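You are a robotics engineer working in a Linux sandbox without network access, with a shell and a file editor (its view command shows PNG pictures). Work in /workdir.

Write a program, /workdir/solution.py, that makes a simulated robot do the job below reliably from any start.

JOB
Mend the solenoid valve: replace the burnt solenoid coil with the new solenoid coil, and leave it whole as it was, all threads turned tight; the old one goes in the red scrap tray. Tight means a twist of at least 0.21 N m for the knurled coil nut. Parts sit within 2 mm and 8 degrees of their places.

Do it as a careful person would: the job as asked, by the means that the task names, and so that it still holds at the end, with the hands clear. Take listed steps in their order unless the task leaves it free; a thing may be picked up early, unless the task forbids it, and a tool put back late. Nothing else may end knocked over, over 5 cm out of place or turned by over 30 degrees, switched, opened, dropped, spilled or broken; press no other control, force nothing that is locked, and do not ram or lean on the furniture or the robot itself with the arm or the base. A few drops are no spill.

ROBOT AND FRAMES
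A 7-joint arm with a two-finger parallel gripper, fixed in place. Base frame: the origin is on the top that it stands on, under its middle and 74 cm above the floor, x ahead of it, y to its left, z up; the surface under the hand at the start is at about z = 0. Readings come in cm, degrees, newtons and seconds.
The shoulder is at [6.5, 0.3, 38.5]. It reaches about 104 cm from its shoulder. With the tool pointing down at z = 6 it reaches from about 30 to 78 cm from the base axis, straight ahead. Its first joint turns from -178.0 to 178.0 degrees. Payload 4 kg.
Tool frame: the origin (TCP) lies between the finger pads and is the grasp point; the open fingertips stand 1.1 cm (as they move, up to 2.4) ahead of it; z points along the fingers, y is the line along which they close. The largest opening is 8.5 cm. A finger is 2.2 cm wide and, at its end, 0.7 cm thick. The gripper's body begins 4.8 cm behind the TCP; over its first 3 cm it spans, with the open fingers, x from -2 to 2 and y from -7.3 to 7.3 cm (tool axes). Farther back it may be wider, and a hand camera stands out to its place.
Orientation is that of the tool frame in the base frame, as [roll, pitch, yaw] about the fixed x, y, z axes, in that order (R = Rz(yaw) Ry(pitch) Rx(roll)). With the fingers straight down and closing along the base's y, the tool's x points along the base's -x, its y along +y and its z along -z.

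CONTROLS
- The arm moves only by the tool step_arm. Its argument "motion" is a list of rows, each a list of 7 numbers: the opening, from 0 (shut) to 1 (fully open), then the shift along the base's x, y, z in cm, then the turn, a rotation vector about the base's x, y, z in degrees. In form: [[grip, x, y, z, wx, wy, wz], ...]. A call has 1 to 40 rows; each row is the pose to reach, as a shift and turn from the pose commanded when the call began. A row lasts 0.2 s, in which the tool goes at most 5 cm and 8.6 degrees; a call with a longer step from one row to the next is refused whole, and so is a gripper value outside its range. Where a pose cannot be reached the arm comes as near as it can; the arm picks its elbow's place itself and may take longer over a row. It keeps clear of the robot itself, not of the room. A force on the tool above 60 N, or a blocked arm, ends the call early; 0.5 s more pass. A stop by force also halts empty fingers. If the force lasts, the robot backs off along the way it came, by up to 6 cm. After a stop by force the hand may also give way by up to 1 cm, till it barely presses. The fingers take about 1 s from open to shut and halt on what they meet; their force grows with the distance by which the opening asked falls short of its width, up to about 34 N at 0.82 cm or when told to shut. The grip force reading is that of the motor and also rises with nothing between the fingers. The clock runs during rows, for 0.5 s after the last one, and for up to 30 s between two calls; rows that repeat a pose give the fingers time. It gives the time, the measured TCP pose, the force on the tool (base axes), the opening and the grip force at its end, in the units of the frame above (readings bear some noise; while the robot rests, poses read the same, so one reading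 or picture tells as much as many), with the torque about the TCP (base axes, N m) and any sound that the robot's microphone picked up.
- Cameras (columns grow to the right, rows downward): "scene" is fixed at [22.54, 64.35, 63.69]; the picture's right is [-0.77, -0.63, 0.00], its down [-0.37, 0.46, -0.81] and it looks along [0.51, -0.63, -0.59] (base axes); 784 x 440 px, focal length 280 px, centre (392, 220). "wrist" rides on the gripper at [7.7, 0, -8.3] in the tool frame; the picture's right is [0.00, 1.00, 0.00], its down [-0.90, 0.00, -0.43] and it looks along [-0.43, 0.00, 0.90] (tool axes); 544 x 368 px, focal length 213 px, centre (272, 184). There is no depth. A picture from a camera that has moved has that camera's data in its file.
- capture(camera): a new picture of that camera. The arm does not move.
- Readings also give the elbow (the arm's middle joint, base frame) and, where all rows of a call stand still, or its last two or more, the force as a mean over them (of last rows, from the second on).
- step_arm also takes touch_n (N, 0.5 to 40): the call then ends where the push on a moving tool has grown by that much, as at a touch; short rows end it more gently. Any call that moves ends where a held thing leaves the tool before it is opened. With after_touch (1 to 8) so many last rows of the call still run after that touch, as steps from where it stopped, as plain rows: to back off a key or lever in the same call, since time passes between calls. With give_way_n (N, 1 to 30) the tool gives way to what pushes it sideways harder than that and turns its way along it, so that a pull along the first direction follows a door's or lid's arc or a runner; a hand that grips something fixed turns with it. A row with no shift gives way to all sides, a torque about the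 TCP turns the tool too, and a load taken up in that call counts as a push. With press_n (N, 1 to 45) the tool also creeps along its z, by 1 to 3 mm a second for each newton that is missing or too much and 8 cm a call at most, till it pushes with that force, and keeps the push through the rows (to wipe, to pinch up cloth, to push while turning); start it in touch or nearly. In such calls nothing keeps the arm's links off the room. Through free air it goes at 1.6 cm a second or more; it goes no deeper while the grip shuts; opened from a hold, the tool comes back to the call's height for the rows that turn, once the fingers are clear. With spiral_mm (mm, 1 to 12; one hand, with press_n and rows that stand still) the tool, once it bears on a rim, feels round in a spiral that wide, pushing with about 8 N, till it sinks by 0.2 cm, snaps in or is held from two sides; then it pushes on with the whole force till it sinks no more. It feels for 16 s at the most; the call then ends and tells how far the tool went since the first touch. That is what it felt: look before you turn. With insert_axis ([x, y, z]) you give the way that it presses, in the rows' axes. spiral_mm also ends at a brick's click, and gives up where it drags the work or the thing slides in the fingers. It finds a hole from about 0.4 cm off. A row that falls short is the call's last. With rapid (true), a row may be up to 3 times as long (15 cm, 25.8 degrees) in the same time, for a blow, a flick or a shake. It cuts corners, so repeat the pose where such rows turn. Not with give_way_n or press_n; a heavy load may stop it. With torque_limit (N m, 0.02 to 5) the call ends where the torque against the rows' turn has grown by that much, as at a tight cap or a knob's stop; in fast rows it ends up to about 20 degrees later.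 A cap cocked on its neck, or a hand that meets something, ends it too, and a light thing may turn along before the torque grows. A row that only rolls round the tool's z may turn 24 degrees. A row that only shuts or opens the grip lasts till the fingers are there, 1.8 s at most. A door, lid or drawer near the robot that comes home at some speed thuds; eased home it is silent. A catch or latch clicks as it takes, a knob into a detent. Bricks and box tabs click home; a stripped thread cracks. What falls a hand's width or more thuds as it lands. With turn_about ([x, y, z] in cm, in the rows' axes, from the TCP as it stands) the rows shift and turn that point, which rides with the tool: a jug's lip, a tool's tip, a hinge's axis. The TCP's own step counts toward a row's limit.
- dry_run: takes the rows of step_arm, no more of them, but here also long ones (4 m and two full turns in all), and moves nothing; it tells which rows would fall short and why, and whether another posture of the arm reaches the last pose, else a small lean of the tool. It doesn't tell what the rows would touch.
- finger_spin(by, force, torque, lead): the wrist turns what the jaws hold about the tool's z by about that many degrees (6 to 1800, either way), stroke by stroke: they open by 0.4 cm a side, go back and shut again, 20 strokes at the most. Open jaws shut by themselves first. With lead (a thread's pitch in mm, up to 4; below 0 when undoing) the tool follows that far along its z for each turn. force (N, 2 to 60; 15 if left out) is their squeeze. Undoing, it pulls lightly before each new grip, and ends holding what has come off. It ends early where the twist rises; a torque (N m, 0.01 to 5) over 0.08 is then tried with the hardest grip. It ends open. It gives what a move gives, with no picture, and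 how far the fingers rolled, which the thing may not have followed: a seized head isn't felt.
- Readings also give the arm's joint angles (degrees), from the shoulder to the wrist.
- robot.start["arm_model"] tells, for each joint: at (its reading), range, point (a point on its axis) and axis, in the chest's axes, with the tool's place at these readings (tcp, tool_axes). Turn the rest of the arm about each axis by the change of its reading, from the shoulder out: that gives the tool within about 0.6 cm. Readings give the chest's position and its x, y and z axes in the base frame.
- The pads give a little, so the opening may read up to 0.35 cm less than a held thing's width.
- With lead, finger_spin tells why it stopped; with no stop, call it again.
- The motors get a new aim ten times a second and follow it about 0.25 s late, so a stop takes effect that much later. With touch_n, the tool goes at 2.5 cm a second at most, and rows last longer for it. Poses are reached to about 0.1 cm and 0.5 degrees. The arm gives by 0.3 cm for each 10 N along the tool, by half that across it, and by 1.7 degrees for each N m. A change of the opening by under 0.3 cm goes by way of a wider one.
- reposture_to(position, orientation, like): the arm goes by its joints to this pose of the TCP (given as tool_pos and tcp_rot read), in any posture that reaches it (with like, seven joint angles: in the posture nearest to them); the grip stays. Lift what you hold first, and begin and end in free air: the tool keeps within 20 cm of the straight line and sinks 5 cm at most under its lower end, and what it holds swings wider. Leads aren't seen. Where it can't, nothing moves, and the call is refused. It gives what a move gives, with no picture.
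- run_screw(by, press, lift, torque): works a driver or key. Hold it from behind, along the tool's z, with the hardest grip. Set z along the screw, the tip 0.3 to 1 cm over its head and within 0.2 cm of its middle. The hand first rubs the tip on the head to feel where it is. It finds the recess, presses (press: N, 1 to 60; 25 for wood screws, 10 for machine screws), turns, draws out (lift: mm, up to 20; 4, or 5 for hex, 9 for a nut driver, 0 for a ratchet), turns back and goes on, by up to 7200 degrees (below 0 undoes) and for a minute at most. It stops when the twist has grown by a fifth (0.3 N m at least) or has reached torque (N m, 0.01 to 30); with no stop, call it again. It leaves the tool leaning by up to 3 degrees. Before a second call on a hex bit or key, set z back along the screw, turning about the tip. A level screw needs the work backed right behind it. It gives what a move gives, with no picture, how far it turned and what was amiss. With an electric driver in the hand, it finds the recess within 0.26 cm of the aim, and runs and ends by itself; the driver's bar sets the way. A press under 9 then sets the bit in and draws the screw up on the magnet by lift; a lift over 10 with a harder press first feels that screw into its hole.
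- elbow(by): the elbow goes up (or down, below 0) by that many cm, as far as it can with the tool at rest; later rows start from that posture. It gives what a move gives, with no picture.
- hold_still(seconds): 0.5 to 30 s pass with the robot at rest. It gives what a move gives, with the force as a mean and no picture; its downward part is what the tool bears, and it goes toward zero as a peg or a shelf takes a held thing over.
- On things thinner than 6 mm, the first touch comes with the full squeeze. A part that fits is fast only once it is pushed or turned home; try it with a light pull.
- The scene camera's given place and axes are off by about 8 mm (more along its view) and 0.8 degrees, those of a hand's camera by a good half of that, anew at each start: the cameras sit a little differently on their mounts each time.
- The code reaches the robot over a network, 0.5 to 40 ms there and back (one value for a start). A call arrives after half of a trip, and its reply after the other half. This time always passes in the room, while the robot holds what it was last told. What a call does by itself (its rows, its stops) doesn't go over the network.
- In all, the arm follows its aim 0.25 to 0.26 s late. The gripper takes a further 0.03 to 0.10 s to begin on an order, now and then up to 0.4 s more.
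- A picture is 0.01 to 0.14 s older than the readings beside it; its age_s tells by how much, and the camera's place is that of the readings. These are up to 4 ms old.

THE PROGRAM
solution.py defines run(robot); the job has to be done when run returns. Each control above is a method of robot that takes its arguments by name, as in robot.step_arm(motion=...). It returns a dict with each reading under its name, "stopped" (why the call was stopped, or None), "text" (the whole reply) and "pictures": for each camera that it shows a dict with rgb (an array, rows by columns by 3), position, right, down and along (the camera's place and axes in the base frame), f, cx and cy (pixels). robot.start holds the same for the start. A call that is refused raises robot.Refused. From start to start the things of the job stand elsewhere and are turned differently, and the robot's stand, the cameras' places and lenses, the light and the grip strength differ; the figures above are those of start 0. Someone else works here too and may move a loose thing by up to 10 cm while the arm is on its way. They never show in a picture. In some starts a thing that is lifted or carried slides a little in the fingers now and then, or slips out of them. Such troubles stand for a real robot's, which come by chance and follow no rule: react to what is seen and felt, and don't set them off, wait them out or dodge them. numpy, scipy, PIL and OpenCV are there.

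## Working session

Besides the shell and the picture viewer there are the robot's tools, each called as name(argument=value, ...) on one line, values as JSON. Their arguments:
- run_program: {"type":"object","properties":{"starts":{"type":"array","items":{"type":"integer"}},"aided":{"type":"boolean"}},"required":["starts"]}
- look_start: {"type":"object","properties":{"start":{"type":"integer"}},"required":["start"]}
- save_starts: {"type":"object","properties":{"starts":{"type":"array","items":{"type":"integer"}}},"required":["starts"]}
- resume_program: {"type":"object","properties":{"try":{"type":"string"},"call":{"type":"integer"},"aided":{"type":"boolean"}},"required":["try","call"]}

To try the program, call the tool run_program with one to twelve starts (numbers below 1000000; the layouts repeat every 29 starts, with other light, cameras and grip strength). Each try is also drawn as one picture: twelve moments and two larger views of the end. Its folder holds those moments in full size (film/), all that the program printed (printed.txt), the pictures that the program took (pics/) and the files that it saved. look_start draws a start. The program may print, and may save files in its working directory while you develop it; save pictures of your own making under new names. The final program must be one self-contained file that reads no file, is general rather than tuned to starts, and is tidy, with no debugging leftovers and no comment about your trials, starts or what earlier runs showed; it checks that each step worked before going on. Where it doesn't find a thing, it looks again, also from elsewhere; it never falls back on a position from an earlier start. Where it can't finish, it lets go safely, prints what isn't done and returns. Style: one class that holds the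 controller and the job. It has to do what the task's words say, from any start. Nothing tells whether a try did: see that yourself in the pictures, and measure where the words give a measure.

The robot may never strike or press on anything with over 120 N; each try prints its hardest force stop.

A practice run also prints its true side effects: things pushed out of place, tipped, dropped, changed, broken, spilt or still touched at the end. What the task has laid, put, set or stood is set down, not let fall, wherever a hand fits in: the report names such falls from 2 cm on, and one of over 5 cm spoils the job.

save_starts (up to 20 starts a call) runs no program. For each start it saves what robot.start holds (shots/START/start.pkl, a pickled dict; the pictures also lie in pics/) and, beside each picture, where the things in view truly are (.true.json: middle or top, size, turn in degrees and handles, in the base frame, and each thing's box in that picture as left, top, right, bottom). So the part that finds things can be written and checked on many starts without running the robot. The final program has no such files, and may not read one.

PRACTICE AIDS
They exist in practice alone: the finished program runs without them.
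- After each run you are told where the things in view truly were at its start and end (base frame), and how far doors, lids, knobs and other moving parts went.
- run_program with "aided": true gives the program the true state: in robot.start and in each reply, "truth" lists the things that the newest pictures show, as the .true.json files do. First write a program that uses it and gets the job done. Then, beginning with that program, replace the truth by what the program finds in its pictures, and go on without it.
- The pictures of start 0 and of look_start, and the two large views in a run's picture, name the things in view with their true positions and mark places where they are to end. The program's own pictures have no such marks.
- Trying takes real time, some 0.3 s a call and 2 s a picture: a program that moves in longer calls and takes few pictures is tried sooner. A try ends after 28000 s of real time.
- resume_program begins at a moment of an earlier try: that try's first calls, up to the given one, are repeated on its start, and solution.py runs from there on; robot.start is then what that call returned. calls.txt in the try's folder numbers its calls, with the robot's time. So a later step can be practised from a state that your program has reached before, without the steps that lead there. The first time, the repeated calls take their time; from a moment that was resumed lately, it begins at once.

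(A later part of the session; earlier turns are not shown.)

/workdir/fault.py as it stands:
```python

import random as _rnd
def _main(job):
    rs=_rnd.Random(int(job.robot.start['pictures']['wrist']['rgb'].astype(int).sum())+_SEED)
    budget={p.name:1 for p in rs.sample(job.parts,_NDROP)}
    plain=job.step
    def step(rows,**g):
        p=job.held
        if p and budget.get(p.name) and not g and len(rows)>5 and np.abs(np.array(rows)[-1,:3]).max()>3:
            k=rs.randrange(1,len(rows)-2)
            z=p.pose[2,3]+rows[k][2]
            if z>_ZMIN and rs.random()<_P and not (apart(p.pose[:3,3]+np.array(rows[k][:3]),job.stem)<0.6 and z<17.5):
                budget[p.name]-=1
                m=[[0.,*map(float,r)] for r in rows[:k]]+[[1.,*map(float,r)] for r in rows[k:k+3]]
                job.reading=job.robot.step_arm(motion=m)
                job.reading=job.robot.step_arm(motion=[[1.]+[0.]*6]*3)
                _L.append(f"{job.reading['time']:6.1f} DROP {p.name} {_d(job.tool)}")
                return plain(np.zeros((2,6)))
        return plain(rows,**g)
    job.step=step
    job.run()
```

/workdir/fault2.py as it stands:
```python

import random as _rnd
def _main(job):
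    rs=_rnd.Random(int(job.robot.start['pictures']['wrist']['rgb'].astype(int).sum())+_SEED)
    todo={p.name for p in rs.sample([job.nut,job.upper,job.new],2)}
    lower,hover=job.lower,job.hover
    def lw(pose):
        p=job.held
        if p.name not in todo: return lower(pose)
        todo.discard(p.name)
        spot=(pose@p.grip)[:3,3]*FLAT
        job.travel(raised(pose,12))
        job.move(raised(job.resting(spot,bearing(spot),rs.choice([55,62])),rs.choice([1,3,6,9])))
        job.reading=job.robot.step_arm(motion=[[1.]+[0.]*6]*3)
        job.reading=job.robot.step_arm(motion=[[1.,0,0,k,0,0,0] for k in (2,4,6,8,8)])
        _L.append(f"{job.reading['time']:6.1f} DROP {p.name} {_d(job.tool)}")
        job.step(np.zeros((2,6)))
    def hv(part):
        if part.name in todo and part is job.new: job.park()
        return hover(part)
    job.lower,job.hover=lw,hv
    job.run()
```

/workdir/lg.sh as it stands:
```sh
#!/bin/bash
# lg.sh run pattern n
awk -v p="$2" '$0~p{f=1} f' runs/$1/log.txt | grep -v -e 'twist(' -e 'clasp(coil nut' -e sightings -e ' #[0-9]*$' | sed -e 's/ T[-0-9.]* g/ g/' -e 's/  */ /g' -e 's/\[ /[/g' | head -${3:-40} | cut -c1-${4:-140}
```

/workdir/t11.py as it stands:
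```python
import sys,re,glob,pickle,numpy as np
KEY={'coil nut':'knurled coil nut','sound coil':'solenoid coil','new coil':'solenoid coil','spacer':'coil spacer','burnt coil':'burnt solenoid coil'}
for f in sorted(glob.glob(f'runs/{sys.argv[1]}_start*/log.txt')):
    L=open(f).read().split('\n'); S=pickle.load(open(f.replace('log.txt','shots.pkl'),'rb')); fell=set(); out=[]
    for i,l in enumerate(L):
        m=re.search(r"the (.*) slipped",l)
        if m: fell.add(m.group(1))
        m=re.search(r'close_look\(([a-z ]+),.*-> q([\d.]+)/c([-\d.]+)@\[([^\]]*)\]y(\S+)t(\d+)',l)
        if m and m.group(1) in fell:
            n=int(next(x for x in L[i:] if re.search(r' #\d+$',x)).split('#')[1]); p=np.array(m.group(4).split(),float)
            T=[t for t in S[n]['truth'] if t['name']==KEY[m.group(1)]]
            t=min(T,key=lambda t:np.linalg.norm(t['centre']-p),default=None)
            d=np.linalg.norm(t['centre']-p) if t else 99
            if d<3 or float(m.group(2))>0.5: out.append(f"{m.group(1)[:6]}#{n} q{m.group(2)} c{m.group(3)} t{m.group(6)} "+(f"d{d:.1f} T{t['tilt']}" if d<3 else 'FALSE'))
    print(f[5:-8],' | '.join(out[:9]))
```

```bash
cd /workdir && python3 t11.py 022; F='grep -v -e look_at -e move'; ./lg.sh 022_start16 'DROP new' 400 130 | $F | grep -v -e 'put_on' -e recover -e 'fetch' -e choose -e close_look | head -50
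```

```text
022_start0 sound #26 q1.02 c0.89 t90 d0.5 T90 | new co#37 q1.12 c0.93 t0 d0.4 T0 | new co#42 q1.05 c0.92 t90 d0.5 T90 | new co#47 q1.03 c0.90 t90 d0.6 T90 | new co#52 q0.99 c0.91 t90 d0.5 T90 | new co#57 q0.99 c0.89 t90 d0.5 T90 | new co#62 q1.04 c0.91 t90 d0.6 T90 | new co#67 q0.93 c0.89 t180 d0.4 T180 | new co#72 q1.00 c0.90 t90 d0.5 T90
022_start1 coil n#14 q1.00 c0.85 t180 d0.1 T180 | sound #18 q0.99 c0.94 t90 d0.5 T90 | sound #39 q1.04 c0.98 t90 d0.5 T90 | sound #44 q1.12 c0.97 t0 d0.5 T0 | coil n#49 q0.96 c0.83 t180 d0.1 T180 | coil n#52 q0.49 c0.25 t180 d0.7 T90 | coil n#54 q0.42 c0.20 t180 d0.7 T90
022_start10 coil n#14 q0.80 c0.77 t180 d0.2 T180 | new co#31 q1.12 c0.95 t0 d0.5 T0 | new co#36 q1.04 c0.92 t0 d0.6 T0
022_start12 coil n#14 q1.02 c0.92 t180 d0.1 T180 | new co#25 q1.18 c0.97 t0 d0.5 T0 | new co#30 q1.12 c0.98 t0 d0.5 T0 | new co#35 q1.12 c0.96 t0 d0.5 T0 | new co#40 q1.14 c0.95 t0 d0.5 T0 | new co#44 q1.14 c0.96 t0 d0.6 T0 | new co#49 q1.13 c0.96 t0 d0.5 T0 | new co#54 q1.12 c0.96 t0 d0.5 T0 | new co#59 q1.14 c0.96 t0 d0.5 T0
022_start16 sound #16 q1.13 c0.95 t0 d0.5 T0 | new co#25 q1.10 c0.92 t0 d0.5 T0 | new co#30 q1.00 c0.92 t90 d0.5 T90 | new co#35 q1.05 c0.91 t90 d0.5 T90 | new co#41 q1.02 c0.93 t90 d0.5 T90 | new co#46 q1.03 c0.91 t90 d0.5 T90 | new co#52 q0.98 c0.94 t90 d0.5 T90 | new co#57 q1.08 c0.93 t90 d0.5 T90 | new co#62 q1.12 c0.95 t0 d0.5 T0
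022_start2 coil n#14 q1.03 c0.90 t0 d0.1 T0 | spacer#19 q1.17 c1.00 t0 d0.1 T0 | new co#26 q1.13 c0.90 t0 d0.4 T0 | new co#31 q1.02 c0.91 t90 d0.5 T90 | new co#38 q1.00 c0.92 t90 d0.5 T90 | new co#43 q1.10 c0.91 t180 d0.4 T180 | new co#46 q0.93 c0.86 t90 d0.5 T90 | new co#51 q1.10 c0.89 t0 d0.4 T0 | spacer#56 q1.15 c0.99 t0 d0.1 T0
022_start21 coil n#14 q0.99 c0.86 t180 d0.1 T180 | new co#25 q1.13 c0.96 t0 d0.5 T0 | new co#30 q0.93 c0.97 t180 d1.1 T164 | new co#32 q1.00 c0.97 t180 d1.0 T164 | new co#34 q0.99 c0.97 t180 d1.0 T164 | new co#36 q1.00 c0.96 t180 d1.0 T164 | new co#38 q0.99 c0.97 t180 d1.0 T164 | new co#40 q1.00 c0.98 t180 d1.0 T164 | new co#42 q0.93 c0.96 t180 d1.0 T164
022_start24 coil n#14 q1.02 c0.90 t0 d0.1 T0 | new co#25 q1.16 c0.98 t0 d0.5 T0 | new co#30 q1.01 c0.92 t90 d0.5 T90 | new co#36 q1.09 c0.87 t0 d0.4 T0 | new co#39 q1.15 c0.96 t0 d0.5 T0
022_start5 sound #16 q1.14 c0.98 t0 d0.5 T0
022_start9 sound #16 q1.01 c0.94 t90 d0.5 T90 | new co#27 q1.08 c0.93 t0 d0.4 T0 | new co#32 q1.03 c1.00 t180 d0.5 T180 | new co#35 q1.09 c1.00 t180 d0.6 T180 | new co#38 q0.92 c0.71 t90 d0.5 T90 | new co#43 q1.07 c0.93 t0 d0.5 T0 | new co#47 q1.13 c0.92 t0 d0.5 T0 | spacer#52 q1.16 c1.00 t0 d0.0 T0 | spacer#56 q1.15 c1.00 t0 d0.1 T0
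 351.4 DROP new coil [60.97 2.02 13.51]y2t118
 356.9 find(new coil) -> [64.29 -2.25 2.1 ]y-56t90
 367.3 right_way_round(new coil,[64.29 -2.25 2.1 ]y-56t90) -> [64.29 -2.25 2.1 ]y-56t90 
 373.5 take(new coil) -> [63.94 -2.24 6.28]y-57t90
 385.1 clasp(new coil) -> [64.59 -2.19 4.66]y-146t179 F[-0.1, 0.2, 11.6] g4.05 42.0 q[18, 67, 41, 77, -48, 53, -113]
 388.9 park() -> 
 388.9 gauge() -> True [64.15 -2.15 6.26]y-57t90 grip [0.05 -0.04 2.58]y-90t90 gap 3.95
 388.9 lower([45.96 -6.04 4.85]y-7t180) -> [46.07 -6.03 10.87]y-8t180 F[0.3, 0.7, 0.3] g5.69 0.0 q[-5, 41, 5, 115, -8, 25, 8]
 401.6 find(new coil) -> [46.14 -6. 2.1 ]y82t90
 404.5 right_way_round(new coil,[46.14 -6. 2.1 ]y82t90) -> [46.14 -6. 2.1 ]y82t90 
 411.6 take(new coil) -> [46.03 -6.05 7.22]y83t90
 424.3 clasp(new coil) -> [47.02 -6.08 3.62]y-8t150 F[-0.3, 0.1, 0.3] g5.24 41.6 q[-5, 66, 7, 78, -7, 66, 6]
 427.9 park() -> !!InterruptedError('the new coil slipped out of the fingers') 
 427.9 gauge() -> True [45.93 -6.57 7.11]y83t91 grip [0. 0.61 1.87]y-82t119 gap 5.24
 427.9 lower([8.46 49.18 3.07]y49t119) -> !!InterruptedError('the new coil slipped out of the fingers') [47.03 -6.01 14.57]y-8t150
 434.1 find(new coil) -> [59.02 -8.99 2.1 ]y-61t90
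 442.9 right_way_round(new coil,[59.02 -8.99 2.1 ]y-61t90) -> [59.02 -8.99 2.1 ]y-61t90 
 449.8 take(new coil) -> [58.95 -9.01 6.49]y-61t90
 459.5 clasp(new coil) -> [59.4 -9.04 4.67]y-151t179 F[-2.2, -0.3, 13.4] g4.03 42.6 q[9, 61, 33, 88, -43, 43, -108]
 463.4 park() -> 
 463.4 gauge() -> True [59.19 -8.91 6.44]y-61t90 grip [0.01 -0.04 2.62]y-90t91 gap 3.96
 463.4 lower([46.01 -6.04 4.95]y-7t179) -> [45.96 -6.05 10.82]y-7t179 F[-0.2, -0.2, -0.8] g5.69 0.0 q[-7, 41, 2, 114, -4, 26, 6]
 480.1 find(new coil) -> [45.92 -5.96 2.1 ]y83t90
 483.0 right_way_round(new coil,[45.92 -5.96 2.1 ]y83t90) -> [45.92 -5.96 2.1 ]y83t90 
 491.8 take(new coil) -> [45.89 -6.14 7.06]y84t90
 505.2 clasp(new coil) -> [46.94 -6.13 3.64]y-7t150 F[-0.2, 0.7, 0.3] g5.23 41.6 q[-9, 66, 0, 78, 1, 67, 1]
 508.6 park() -> !!InterruptedError('the new coil slipped out of the fingers') 
 508.6 gauge() -> True [45.76 -6.77 7.03]y84t90 grip [-0.12 0.61 1.89]y-83t120 gap 5.23
 508.6 lower([8.5 49.22 3.21]y49t120) -> !!InterruptedError('the new coil slipped out of the fingers') [30.77 17.13 14.6 ]y15t159 
 518.2 find(new coil) -> [40.15 3.36 2.1 ]y140t90
 527.4 right_way_round(new coil,[40.15 3.36 2.1 ]y140t90) -> [40.15 3.36 2.1 ]y140t90 
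 535.2 take(new coil) -> [40.11 3.26 6.35]y140t90
 543.8 clasp(new coil) -> [40.2 3.43 4.66]y-130t179 F[-1.3, 0.8, 16.9] g4.04 42.4 q[3, 48, -2, 126, 10, 7, -145]
 548.2 park() -> 
 548.2 gauge() -> True [40.2 3.31 6.33]y141t90 grip [-0.02 -0.04 2.58]y90t90 gap 3.94
 548.2 lower([12.05 44.02 4.71]y75t180) -> [12.22 43.96 11.04]y75t180 F[0.3, 0.3, -0.5] g5.71 0.1 q[53, 54, -46, 106, 55, 46, -54]
 560.9 find(new coil) -> [12.15 43.9 2.1 ]y-15t90
 563.8 right_way_round(new coil,[12.15 43.9 2.1 ]y-15t90) -> [12.15 43.9 2.1 ]y-15t90 
 571.8 take(new coil) -> [12.2 43.81 7.09]y-15t90
 585.3 clasp(new coil) -> [12.39 44.88 3.59]y75t150 F[-0.7, 0.2, 0.8] g5.25 41.5 q[60, 80, -49, 66, 43, 84, -33]
 589.0 park() -> 
 589.0 gauge() -> True [11.63 43.96 6.73]y-14t88 grip [0.11 -0.58 2.07]y82t122 gap 5.25
 589.0 lower([16.93 46.33 3.15]y102t122) -> [16.98 46.43 8.97]y102t122 F[0.0, 0.0, -0.5] g7.0 0.1 q[2, 106, -66, 134, 167, 46, -62
 601.4 find(new coil) -> [15.97 48.02 2.14]y25t0
 606.1 take(new coil) -> [16.01 48.18 7.11]y26t0
 617.2 clasp(new coil) -> [15.93 48.07 5.07]y25t180 F[-0.9, -0.2, 2.0] g4.18 41.3 q[54, 62, -40, 96, 55, 44, -97]
 620.6 gauge() -> True [16.04 48.16 7.09]y26t1 grip [0.07 0.03 2.95]y-1t179 gap 4.18
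 620.6 slide_down(new coil) -> !!InterruptedError('the new coil slipped out of the fingers') 
 620.6 hover(new coil) -> !!InterruptedError('the new coil slipped out of the fingers') 
 627.4 find(new coil) -> [14.07 46.92 2.14]y28t0
```

```bash
cd /workdir && ls && wc -l part1.py part2.py dev.py fault.py fault2.py && cat part1.py
```

```text
ba.py
ba2.py
col.py
crop.py
dev.py
ds.py
ds2.py
fault.py
fault2.py
fix.pkl
kin.py
lg.sh
lib0.py
mont.py
off.py
part1.py
part1_v1.py
part2.py
part2_v1.py
pics
runs
shots
slides.py
solution.py
start0
t1.py
t10.py
t11.py
t2.py
t3.py
t4.py
t5.py
t6.py
t7.py
t8.py
t9.py
v
vis.py
vis0.py
  386 part1.py
  723 part2.py
   45 dev.py
   21 fault.py
   22 fault2.py
 1197 total
"""Replaces the burnt coil of a solenoid valve. Lengths are in cm, angles in degrees."""
import contextlib
import itertools
from types import SimpleNamespace as Bag

import cv2
import numpy as np
from scipy.optimize import least_squares
from scipy.spatial import cKDTree
from scipy.spatial.transform import Rotation

# ---------------------------------------------------------------- geometry

UP = np.array([0.0, 0.0, 1.0])
FLAT = np.array([1.0, 1.0, 0.0])


def wrap(angle):
    return (angle + 180) % 360 - 180


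def heading(angle):
    return np.array([np.cos(np.radians(angle)), np.sin(np.radians(angle)), 0.0])


def bearing(vector):
    return float(np.degrees(np.arctan2(vector[1], vector[0])))


def apart(a, b=0):
    """Distance in plan."""
    return np.linalg.norm((a - b)[..., :2], axis=-1)


def unit(vectors):
    return vectors / np.maximum(np.linalg.norm(vectors, axis=-1, keepdims=True), 1e-9)


def turn(rotvec):
    return Rotation.from_rotvec(rotvec, degrees=True).as_matrix()


def place(at=(0, 0, 0), axes=np.eye(3)):
    pose = np.eye(4)
    pose[:3, :3], pose[:3, 3] = axes, at
    return pose


def carry(pose, points):
    return points @ pose[:3, :3].T + pose[:3, 3]


def nudge(pose, change):
    """The pose shifted by change[:3] and turned about its own origin by change[3:]."""
    return place(pose[:3, 3] + change[:3], turn(change[3:]) @ pose[:3, :3])


def grid(reach, step):
    ticks = np.arange(-reach, reach + step / 2, step)
    return np.stack(np.meshgrid(ticks, ticks), -1).reshape(-1, 2)


# ---------------------------------------------------------------- models of the things

# Bounds of log brightness, log red/green and log green/blue, each relative to the bench.
TONES = np.array([[[-9.0, -0.55], [-0.08, 0.05], [-0.16, -0.025]],
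                  [[-0.50, 9.0], [-0.09, 0.00], [-0.16, -0.06]],
                  [[-1.20, 9.0], [-0.06, 0.27], [0.22, 0.90]],
                  [[-1.30, 0.00], [0.12, 0.46], [0.02, 0.34]],
                  [[-0.70, -0.20], [-0.09, -0.01], [-0.16, -0.06]],
                  [[-9.0, 0.10], [0.38, 9.0], [-0.15, 0.04]],
                  [[-0.60, 0.30], [-0.02, 0.04], [-0.02, 0.04]],
                  [[-9.0, 0.00], [-0.08, 0.27], [-0.16, 0.90]],
                  [[-0.80, 9.0], [-0.09, 0.04], [-0.16, 0.04]],
                  [[0.24, 9.0], [-0.13, 0.05], [-0.05, 0.30]]], np.float32)
TONE_SLACK = np.array([0.2, 0.04, 0.04], np.float32)
BLACK, STEEL, BRASS, BROWN, GREY, RED, BENCH, HOLE, LABEL, GLARE = range(10)


def disc(radius, corners=24, x=0.0, y=0.0):
    angles = np.arange(corners) * 2 * np.pi / corners
    return np.c_[x + radius * np.cos(angles), y + radius * np.sin(angles)]


def rect(x0, x1, y0, y1):
    return np.array([[x0, y0], [x1, y0], [x1, y1], [x0, y1]], float)


def prism(outline, z0, z1, tone, step=0.35):
    """A convex solid as points on its edges, spots on its faces and its bounding planes."""
    sides = np.roll(outline, -1, 0) - outline
    corners, length = len(outline), np.linalg.norm(sides, axis=1)
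    along = np.c_[unit(sides), np.zeros(corners)]
    out = np.cross(along, UP)
    offsets = (out[:, :2] * outline).sum(1)
    count = np.maximum(1, np.round(length / step)).astype(int)
    side = np.repeat(np.arange(corners), count)
    rim = outline[side] + sides[side] * np.concatenate([(np.arange(n) + 0.5) / n for n in count])[:, None]
    inside = outline.mean(0) + grid(np.ptp(outline, axis=0).max() / 2, step)
    inside = inside[(inside @ out[:, :2].T < offsets - 0.02).all(1)]
    layers = round((z1 - z0) / step)

    def table(xy, *columns):
        return np.hstack([xy] + [np.broadcast_to(c, (len(xy), np.shape(c)[-1])) for c in columns])

    edges, spots = [], []
    for z, cap in ((z1, UP), (z0, -UP)):
        spots.append(table(inside, [z], cap * step ** 2))
        edges.append(table(rim, [z], along[side], out[side] if layers else cap, cap, [0]))
    for z in z0 + (z1 - z0) * (np.arange(layers) + 0.5) / max(layers, 1):
        spots.append(table(rim, [z], out[side] * (length / count)[side, None] * (z1 - z0) / layers))
        edges.append(table(outline, [z], UP, out, np.roll(out, 1, 0), [corners > 8]))
    edges, spots = np.vstack(edges), np.vstack(spots)
    return Bag(edge=edges[:, :3], along=edges[:, 3:6], left=edges[:, 6:9], right=edges[:, 9:12],
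               smooth=edges[:, 12] > 0, spot=spots[:, :3], area=spots[:, 3:], tone=np.full(len(spots), tone),
               normal=np.vstack([out, UP, -UP]), offset=np.r_[offsets, z1, -z0], faces=np.array([corners + 2]))


def moved(model, pose):
    turned = {key: vars(model)[key] @ pose[:3, :3].T for key in ('along', 'left', 'right', 'area', 'normal')}
    return Bag(**{**vars(model), **turned, 'edge': carry(pose, model.edge), 'spot': carry(pose, model.spot),
                  'offset': model.offset + turned['normal'] @ pose[:3, 3]})


def join(*models):
    return Bag(**{key: np.concatenate([vars(model)[key] for model in models]) for key in vars(models[0])})


def coil_model(tone, ring, bore):
    """A coil in these tones, about its middle, with the lug towards +x."""
    solids = [prism(disc(2.08), -2.14, 2.14, tone), prism(rect(1.8, 3.01, -1.04, 1.04), -1.12, 1.12, tone),
              prism(disc(1.32), 2.14, 2.16, ring, 0.15), prism(disc(0.97), 2.16, 2.18, bore, 0.2),
              prism(disc(0.85), -2.16, -2.14, bore, 0.2)]
    if tone == BLACK:
        solids.append(moved(prism(rect(-0.42, 0.58, -0.91, 0.91), 3.02, 3.03, LABEL), place(axes=turn([0, 90, 0]))))
    return join(*solids)


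COIL, BURNT_COIL = coil_model(BLACK, STEEL, BLACK), coil_model(BROWN, HOLE, HOLE)
SPACER = join(prism(disc(2.07), -0.46, 0.46, STEEL), prism(disc(0.89), -0.48, 0.48, HOLE, 0.2))
NUT = join(prism(disc(1.49), -0.7, 0.42, BRASS, 0.25), prism(disc(1.28), 0.42, 0.9, BRASS, 0.25),
           prism(disc(0.85), -0.72, -0.7, BRASS, 0.15))
TRAY = prism(rect(-5.96, 5.96, -6.91, 6.91), 0, 2.95, RED, 0.7)
BODY = join(prism(rect(-5.02, 5.02, -8.03, 8.03), 0, 0.44, GREY, 0.6),
            prism(rect(-3.64, 3.64, -5.36, 5.36), 0.44, 4.32, STEEL, 0.6),
            prism(disc(2.0, 6) @ [[0, 1], [-1, 0]], 4.32, 5.5, STEEL, 0.6),
            prism(disc(0.74), 5.5, 15.8, HOLE, 0.5),
            *[prism(disc(0.6, 12, x, y), 1.0, 1.08, STEEL, 0.4) for x in (-3.8, 3.8) for y in (-6.8, 6.8)],
            *[moved(prism(disc(0.73, 12), 3.64, 5.3, BRASS, 0.4), place([0, y, 2.25], turn([0, 90, 0])))
              for y in (-3.3, 3.3)])
VALVE = join(BODY, *[moved(model, place(z * UP)) for model, z in
                     ((BURNT_COIL, 7.65), (SPACER, 10.25), (COIL, 12.85), (NUT, 15.85))])

# ---------------------------------------------------------------- the hand


def posed(position, azimuth, pitch=0):
    """A tool pose with a level closing axis: the camera towards azimuth, the fingers pitched that way from straight down."""
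    return place(position, turn(azimuth * UP) @ turn([0, -pitch, 0]) @ np.diag([1.0, -1, -1]))


def swing_and_lean(tool):
    """The tool's azimuth, and the rotation vector that leans it away from straight down."""
    axis = np.cross(UP, -tool[:3, 2])
    lean = unit(axis) * np.degrees(np.arctan2(np.linalg.norm(axis), -tool[2, 2]))
    return bearing(turn(-lean) @ tool[:3, 0]), lean


def fingertip(gap):
    """How far the fingertips stand ahead of the TCP."""
    return np.interp(gap, [0, 3, 4.2, 6.4, 8.5], [2.4, 2.35, 2.2, 1.8, 1.1])


def hand_boxes(gap):
    """The fingers and the palm as x, y and z ranges in the tool frame."""
    tip, half = fingertip(gap), gap / 2
    finger = [[(-1.1, 1.1), (half, half + 0.75), (tip - 3.8, tip)],
              [(-0.8, 0.8), (half + 0.7, half + 1.5), (tip - 3.8, tip - 1.8)],
              [(-1.4, 1.4), (half + 0.3, half + 2.0), (tip - 5.2, tip - 3.4)],
              [(-2.0, 2.0), (min(half + 0.3, 1.5 + half / 3), half + 3.1), (-7.8, tip - 5.0)]]
    return finger + [[x, (-y[1], -y[0]), z] for x, y, z in finger] + [[(-2, 2), (-3.8, 3.8), (-7.8, -4.8)]]


def hand_balls(gap):
    """The fingers, the body, the camera and the wrist as balls (x, y, z, radius) in the tool frame."""
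    tip, half = fingertip(gap), gap / 2
    finger = [(x, half + 0.35, z, 0.5) for x in (-0.7, 0.7) for z in (1.8, tip - 1.6)]
    finger += [(0, half + 0.8, tip - 2.9, 1.0), (0, half + 1.0, tip - 4.6, 1.4), (0, half + 1.2, -5.8, 2.2)]
    body = [(0, 0, -8.8, 4), (0, 0, -13, 4.5), (0, 0, -20, 6), (0, 0, -28, 7), (4.5, 0, -10.5, 2.5), (7.7, 0, -9.5, 3)]
    return np.array(finger + [(x, -y, z, radius) for x, y, z, radius in finger] + body)


def in_reach(tool):
    wrist = carry(tool, np.array([0, 0, -31.0]))
    stretch = np.hypot(apart(wrist) - 6.5, wrist[2] - 38.5)
    return apart(wrist) > 30 and stretch < 69 and abs(wrap(swing_and_lean(tool)[0] - bearing(wrist))) < 155


# ---------------------------------------------------------------- seeing


def make_view(picture, mount, tool, gap):
    """A wrist picture with its corrected camera, its gradients and how well each pixel suits each tone."""
    given = place(picture['position'], np.array([picture['right'], picture['down'], picture['along']]).T)
    image = cv2.GaussianBlur(np.asarray(picture['rgb'], np.float32), (0, 0), 0.6)
    view = Bag(given=given, camera=given @ mount, f=picture['f'], image=image,
               centre=np.array([picture['cx'], picture['cy']]) - 0.5,
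               slope=np.dstack([cv2.Sobel(image, -1, *order, scale=1 / 8) for order in ((1, 0), (0, 1))]),
               free=np.zeros(image.shape[:2], np.float32))
    view.free[2:-2, 2:-2] = 1
    for box in hand_boxes(gap):
        corners = project(view, carry(tool, np.array(list(itertools.product(*box)))))
        cv2.fillConvexPoly(view.free, cv2.convexHull(np.round(corners).astype(np.int32)), 0)
    red, green, blue = np.moveaxis(np.log(image + 8), 2, 0)
    shade = np.dstack([green, red - green, green - blue])
    rough = cv2.blur(np.abs(cv2.Laplacian(cv2.GaussianBlur(green, (0, 0), 1.5), -1)), (9, 9))
    plain = (view.free > 0) & (image[..., 1] > 70)
    shade -= np.median(shade[plain & (rough <= np.median(rough[plain]))], axis=0)
    beyond = [np.maximum(low - shade, shade - high) / TONE_SLACK for low, high in TONES.transpose(0, 2, 1)]
    view.tones = np.dstack([np.clip(1 - 2 * np.maximum.reduce(cv2.split(b)), -1, 1) * view.free for b in beyond])
    view.tones[..., BRASS] = view.tones[..., [BRASS, GLARE]].max(2)
    for metal in (BRASS, STEEL):
        view.tones[(image[..., 1] > 248) & (view.free > 0), metal] = 1
    bare = (view.tones[..., BENCH] > 0) & (np.linalg.norm(view.slope, axis=2) < 9)
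    _, patches = cv2.connectedComponents(cv2.erode(bare.astype(np.uint8), np.ones((3, 3))))
    size, light = np.bincount(patches.ravel()), np.bincount(patches.ravel(), shade[..., 0].ravel())
    view.bench = ((size > 8000) & (light > -0.2 * size))[patches] & (patches > 0)
    return view


def project(view, points, camera=None):
    camera = view.camera if camera is None else camera
    local = (points - camera[:3, 3]) @ camera[:3, :3]
    return view.centre + view.f * local[..., :2] / np.maximum(local[..., 2:], 0.1)


def cast(view, pixels, z):
    """Where the rays of these pixels meet the level z."""
    rays = np.concatenate([(pixels - view.centre) / view.f, np.ones_like(pixels[..., :1])], -1) @ view.camera[:3, :3].T
    return view.camera[:3, 3] + rays * (z - view.camera[2, 3]) / np.minimum(rays[..., 2:], -1e-3)


def pick(layer, pixels, *channel):
    """The layer at the nearest pixels; the border stands for everything outside."""
    column, row = (np.clip(np.round(pixels[..., k]).astype(int), 0, layer.shape[1 - k] - 1) for k in (0, 1))
    return layer[(row, column, *channel)]


def hidden(model, points, eye):
    """Which of the points the model's solids hide from the eye."""
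    near = (points @ model.normal.T - model.offset).astype(np.float32)
    far = (eye @ model.normal.T - model.offset).astype(np.float32)
    first = np.cumsum(model.faces) - model.faces
    with np.errstate(divide='ignore', invalid='ignore'):
        share = near / (near - far)
    enter = np.maximum.reduceat(np.where(near > 0, np.where(far > 0, 2, share), 0), first, axis=1)
    leave = np.minimum.reduceat(np.where((near <= 0) & (far > 0), share, 1), first, axis=1)
    return (enter < leave).any(1)


def unblocked(view, points, others):
    return np.ones(len(points)) if others is None else 1.0 - hidden(others, points + 0.1 * UP, view.camera[:3, 3])


def edges_seen(view, model, pose):
    """The edge points that the model turns to the camera, with their pixels and their normals in the picture."""
    eye = carry(np.linalg.inv(pose), view.camera[:3, 3])
    left, right = (((eye - model.edge) * face).sum(1) > 0 for face in (model.left, model.right))
    index = np.flatnonzero(np.where(model.smooth, left != right, left | right))
    index = index[~hidden(model, (model.edge + 0.007 * (model.left + model.right))[index], eye)]
    pixels = project(view, carry(pose, model.edge[index]))
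    tangents = unit(project(view, carry(pose, model.edge[index] + 0.01 * model.along[index])) - pixels)
    return model.edge[index], pixels, tangents @ [[0, 1], [-1, 0]]


def likeness(view, model, pose, others=None, shifts=np.zeros((1, 2))):
    """How the picture's colours and edges agree with the model, at the best of these shifts in the picture.

    quality is about 1 for a true match in full sight; evidence also grows with how much is explained.
    """
    eye = carry(np.linalg.inv(pose), view.camera[:3, 3])
    size = (unit(eye - model.spot) * model.area).sum(1)
    index = np.flatnonzero(size > 0)
    stride = len(index) // 900 + 1
    index = index[::stride]
    index = index[~hidden(model, model.spot[index] + 0.005 * unit(model.area[index]), eye)]
    spots, tone, size = carry(pose, model.spot[index]), model.tone[index], size[index] * stride
    weight = size / np.sqrt(np.bincount(tone, size))[tone]
    suits = pick(view.tones, project(view, spots) + shifts[:, None], tone) * unblocked(view, spots, others)
    colour = suits @ weight / max(weight.sum(), 1e-9)
    points, pixels, normals = edges_seen(view, model, pose)
    pixels = pixels + shifts[:, None]
    slope, free = pick(view.slope, pixels), pick(view.free, pixels) * unblocked(view, carry(pose, points), others)
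    across = np.linalg.norm(slope[..., :3] * normals[:, :1] + slope[..., 3:] * normals[:, 1:], axis=2)
    along = np.linalg.norm(slope[..., :3] * normals[:, 1:] - slope[..., 3:] * normals[:, :1], axis=2)
    crisp = (across - along) / (across + along + 5)
    quality = 0.4 * colour + (crisp * free).sum(1) / max(len(normals), 1)
    evidence = 4 * suits @ size + ((crisp - 0.2) * free).sum(1)
    best, middle = quality.argmax(), carry(pose, model.edge.mean(0))
    shift = cast(view, project(view, middle) + shifts[best], middle[2]) - middle if len(shifts) > 1 else 0 * UP
    return Bag(quality=quality[best], colour=colour[best], evidence=evidence[best], pose=place(shift) @ pose)


def trace(view, model, pose, reach, others=None):
    """Pairs the model's edge points with the sharpest edges within reach pixels across them."""
    points, pixels, normals = edges_seen(view, model, pose)
    steps = np.arange(-reach - 1, reach + 1.1, 0.5)
    lines = (pixels[:, None] + steps[:, None] * normals[:, None]).astype(np.float32)
    profile = cv2.remap(view.image, lines, None, cv2.INTER_LINEAR) if len(lines) else np.zeros((0, len(steps), 3))
    jump = np.linalg.norm(profile[:, 2:] - profile[:, :-2], axis=2)
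    before, peak, after, steps = jump[:, :-2], jump[:, 1:-1], jump[:, 2:], steps[2:-2]
    worth = peak * ((peak >= before) & (peak > after)) * np.exp(-2 * (steps / reach) ** 2)
    best = np.arange(len(worth)), worth.argmax(1)
    offset = steps[best[1]] + 0.25 * (before - after)[best] / np.minimum((before - 2 * peak + after)[best], -1e-6)
    weight = np.clip(peak[best] / 30 - 0.15, 0, 1) * (worth[best] > 0) * pick(view.free, pixels)
    weight *= unblocked(view, carry(pose, points), others)
    return points, pixels + np.clip(offset, -reach, reach)[:, None] * normals, normals * np.sqrt(weight)[:, None]


def softened(errors, scale):
    return np.sign(errors) * np.sqrt(np.log1p((errors / scale) ** 2))


def fit(view, model, pose, spread, others=None):
    """The pose that lays the model on the picture's edges; spread says how far each of its six numbers may go."""
    change, spread = np.zeros(6), np.array(spread, float)
    for reach in (4, 3, 2, 2):
        points, found, normals = trace(view, model, nudge(pose, change * spread), reach, others)

        def misfit(x):
            across = ((project(view, carry(nudge(pose, x * spread), points)) - found) * normals).sum(1)
            return np.r_[softened(across, reach / 3), x]
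        change = least_squares(misfit, change, method='lm', max_nfev=60).x
    return nudge(pose, change * spread)


def calibrate(views, valve):
    """The camera's error on its mount and the valve's pose that suit all of these views."""
    spread, x = np.array([0.5, 0.5, 0.7, 0.5, 0.5, 0.5, 2, 2, 0, 0, 0, 5]), np.zeros(12)
    for reach in (4, 4, 3, 2, 2):
        pairs = []
        for view in views:
            view.camera = view.given @ nudge(np.eye(4), (x * spread)[:6])
            pose = nudge(valve, (x * spread)[6:])
            if not x.any():
                pose = fit(view, VALVE, centred(view, VALVE, pose, 2).pose, (1, 1, 1, 0, 0, 5))
            pairs.append((view, *trace(view, VALVE, pose, reach)))

        def misfit(y):
            mount, pose = nudge(np.eye(4), (y * spread)[:6]), nudge(valve, (y * spread)[6:])
            across = np.concatenate([((project(view, carry(pose, points), view.given @ mount) - found) * normals).sum(1)
                                     for view, points, found, normals in pairs])
            return np.r_[softened(across, reach / 3 if x.any() else 5), y]
        x = least_squares(misfit, x, method='lm', max_nfev=200).x
    return nudge(np.eye(4), (x * spread)[:6]), nudge(valve, (x * spread)[6:])


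def blobs(view, tone, z, radius, most, allowed=lambda points: True):
    """Middles of patches of this tone and about this radius on the level z, clearest first."""
    cell, count = radius / 4, int(50 / (radius / 4))
    ticks = np.arange(-count, count + 1) * cell
    points = view.camera[:3, 3] * FLAT + np.dstack([*np.meshgrid(ticks, ticks), np.full((len(ticks),) * 2, z)])
    plan = ((pick(view.tones[..., tone], project(view, points)) > 0) & allowed(points)).astype(np.float32)
    plan = cv2.morphologyEx(plan, cv2.MORPH_CLOSE, np.ones((3, 3)))
    score = cv2.GaussianBlur(plan, (0, 0), 2.5) - 0.9 * cv2.GaussianBlur(plan, (0, 0), 7)
    peaks = (score >= cv2.dilate(score, np.ones((7, 7)))) & (score > 0.1)
    return points[peaks][np.argsort(-score[peaks])][:most]


def best_of(view, model, poses, spread, others=None, reach=2, tries=4):
    """Of these rough poses the match that explains the picture best once it is fitted."""
    rough = sorted((likeness(view, model, pose, others, grid(reach, reach / 2)) for pose in poses),
                   key=lambda match: -match.evidence)
    return max((likeness(view, model, fit(view, model, match.pose, spread, others), others) for match in rough[:tries]),
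               key=lambda match: match.evidence)


def centred(view, model, pose, reach, others=None):
    """The best match within reach (cm) of this pose, on its level."""
    pixels = reach * view.f / np.linalg.norm(pose[:3, 3] - view.camera[:3, 3])
    pose = likeness(view, model, pose, others, grid(pixels, pixels / 6)).pose
    return likeness(view, model, pose, others, grid(pixels / 6, pixels / 18))


def spun(pose, step):
    return [nudge(pose, np.r_[0, 0, 0, 0, 0, angle]) for angle in range(0, 360, step)]
```

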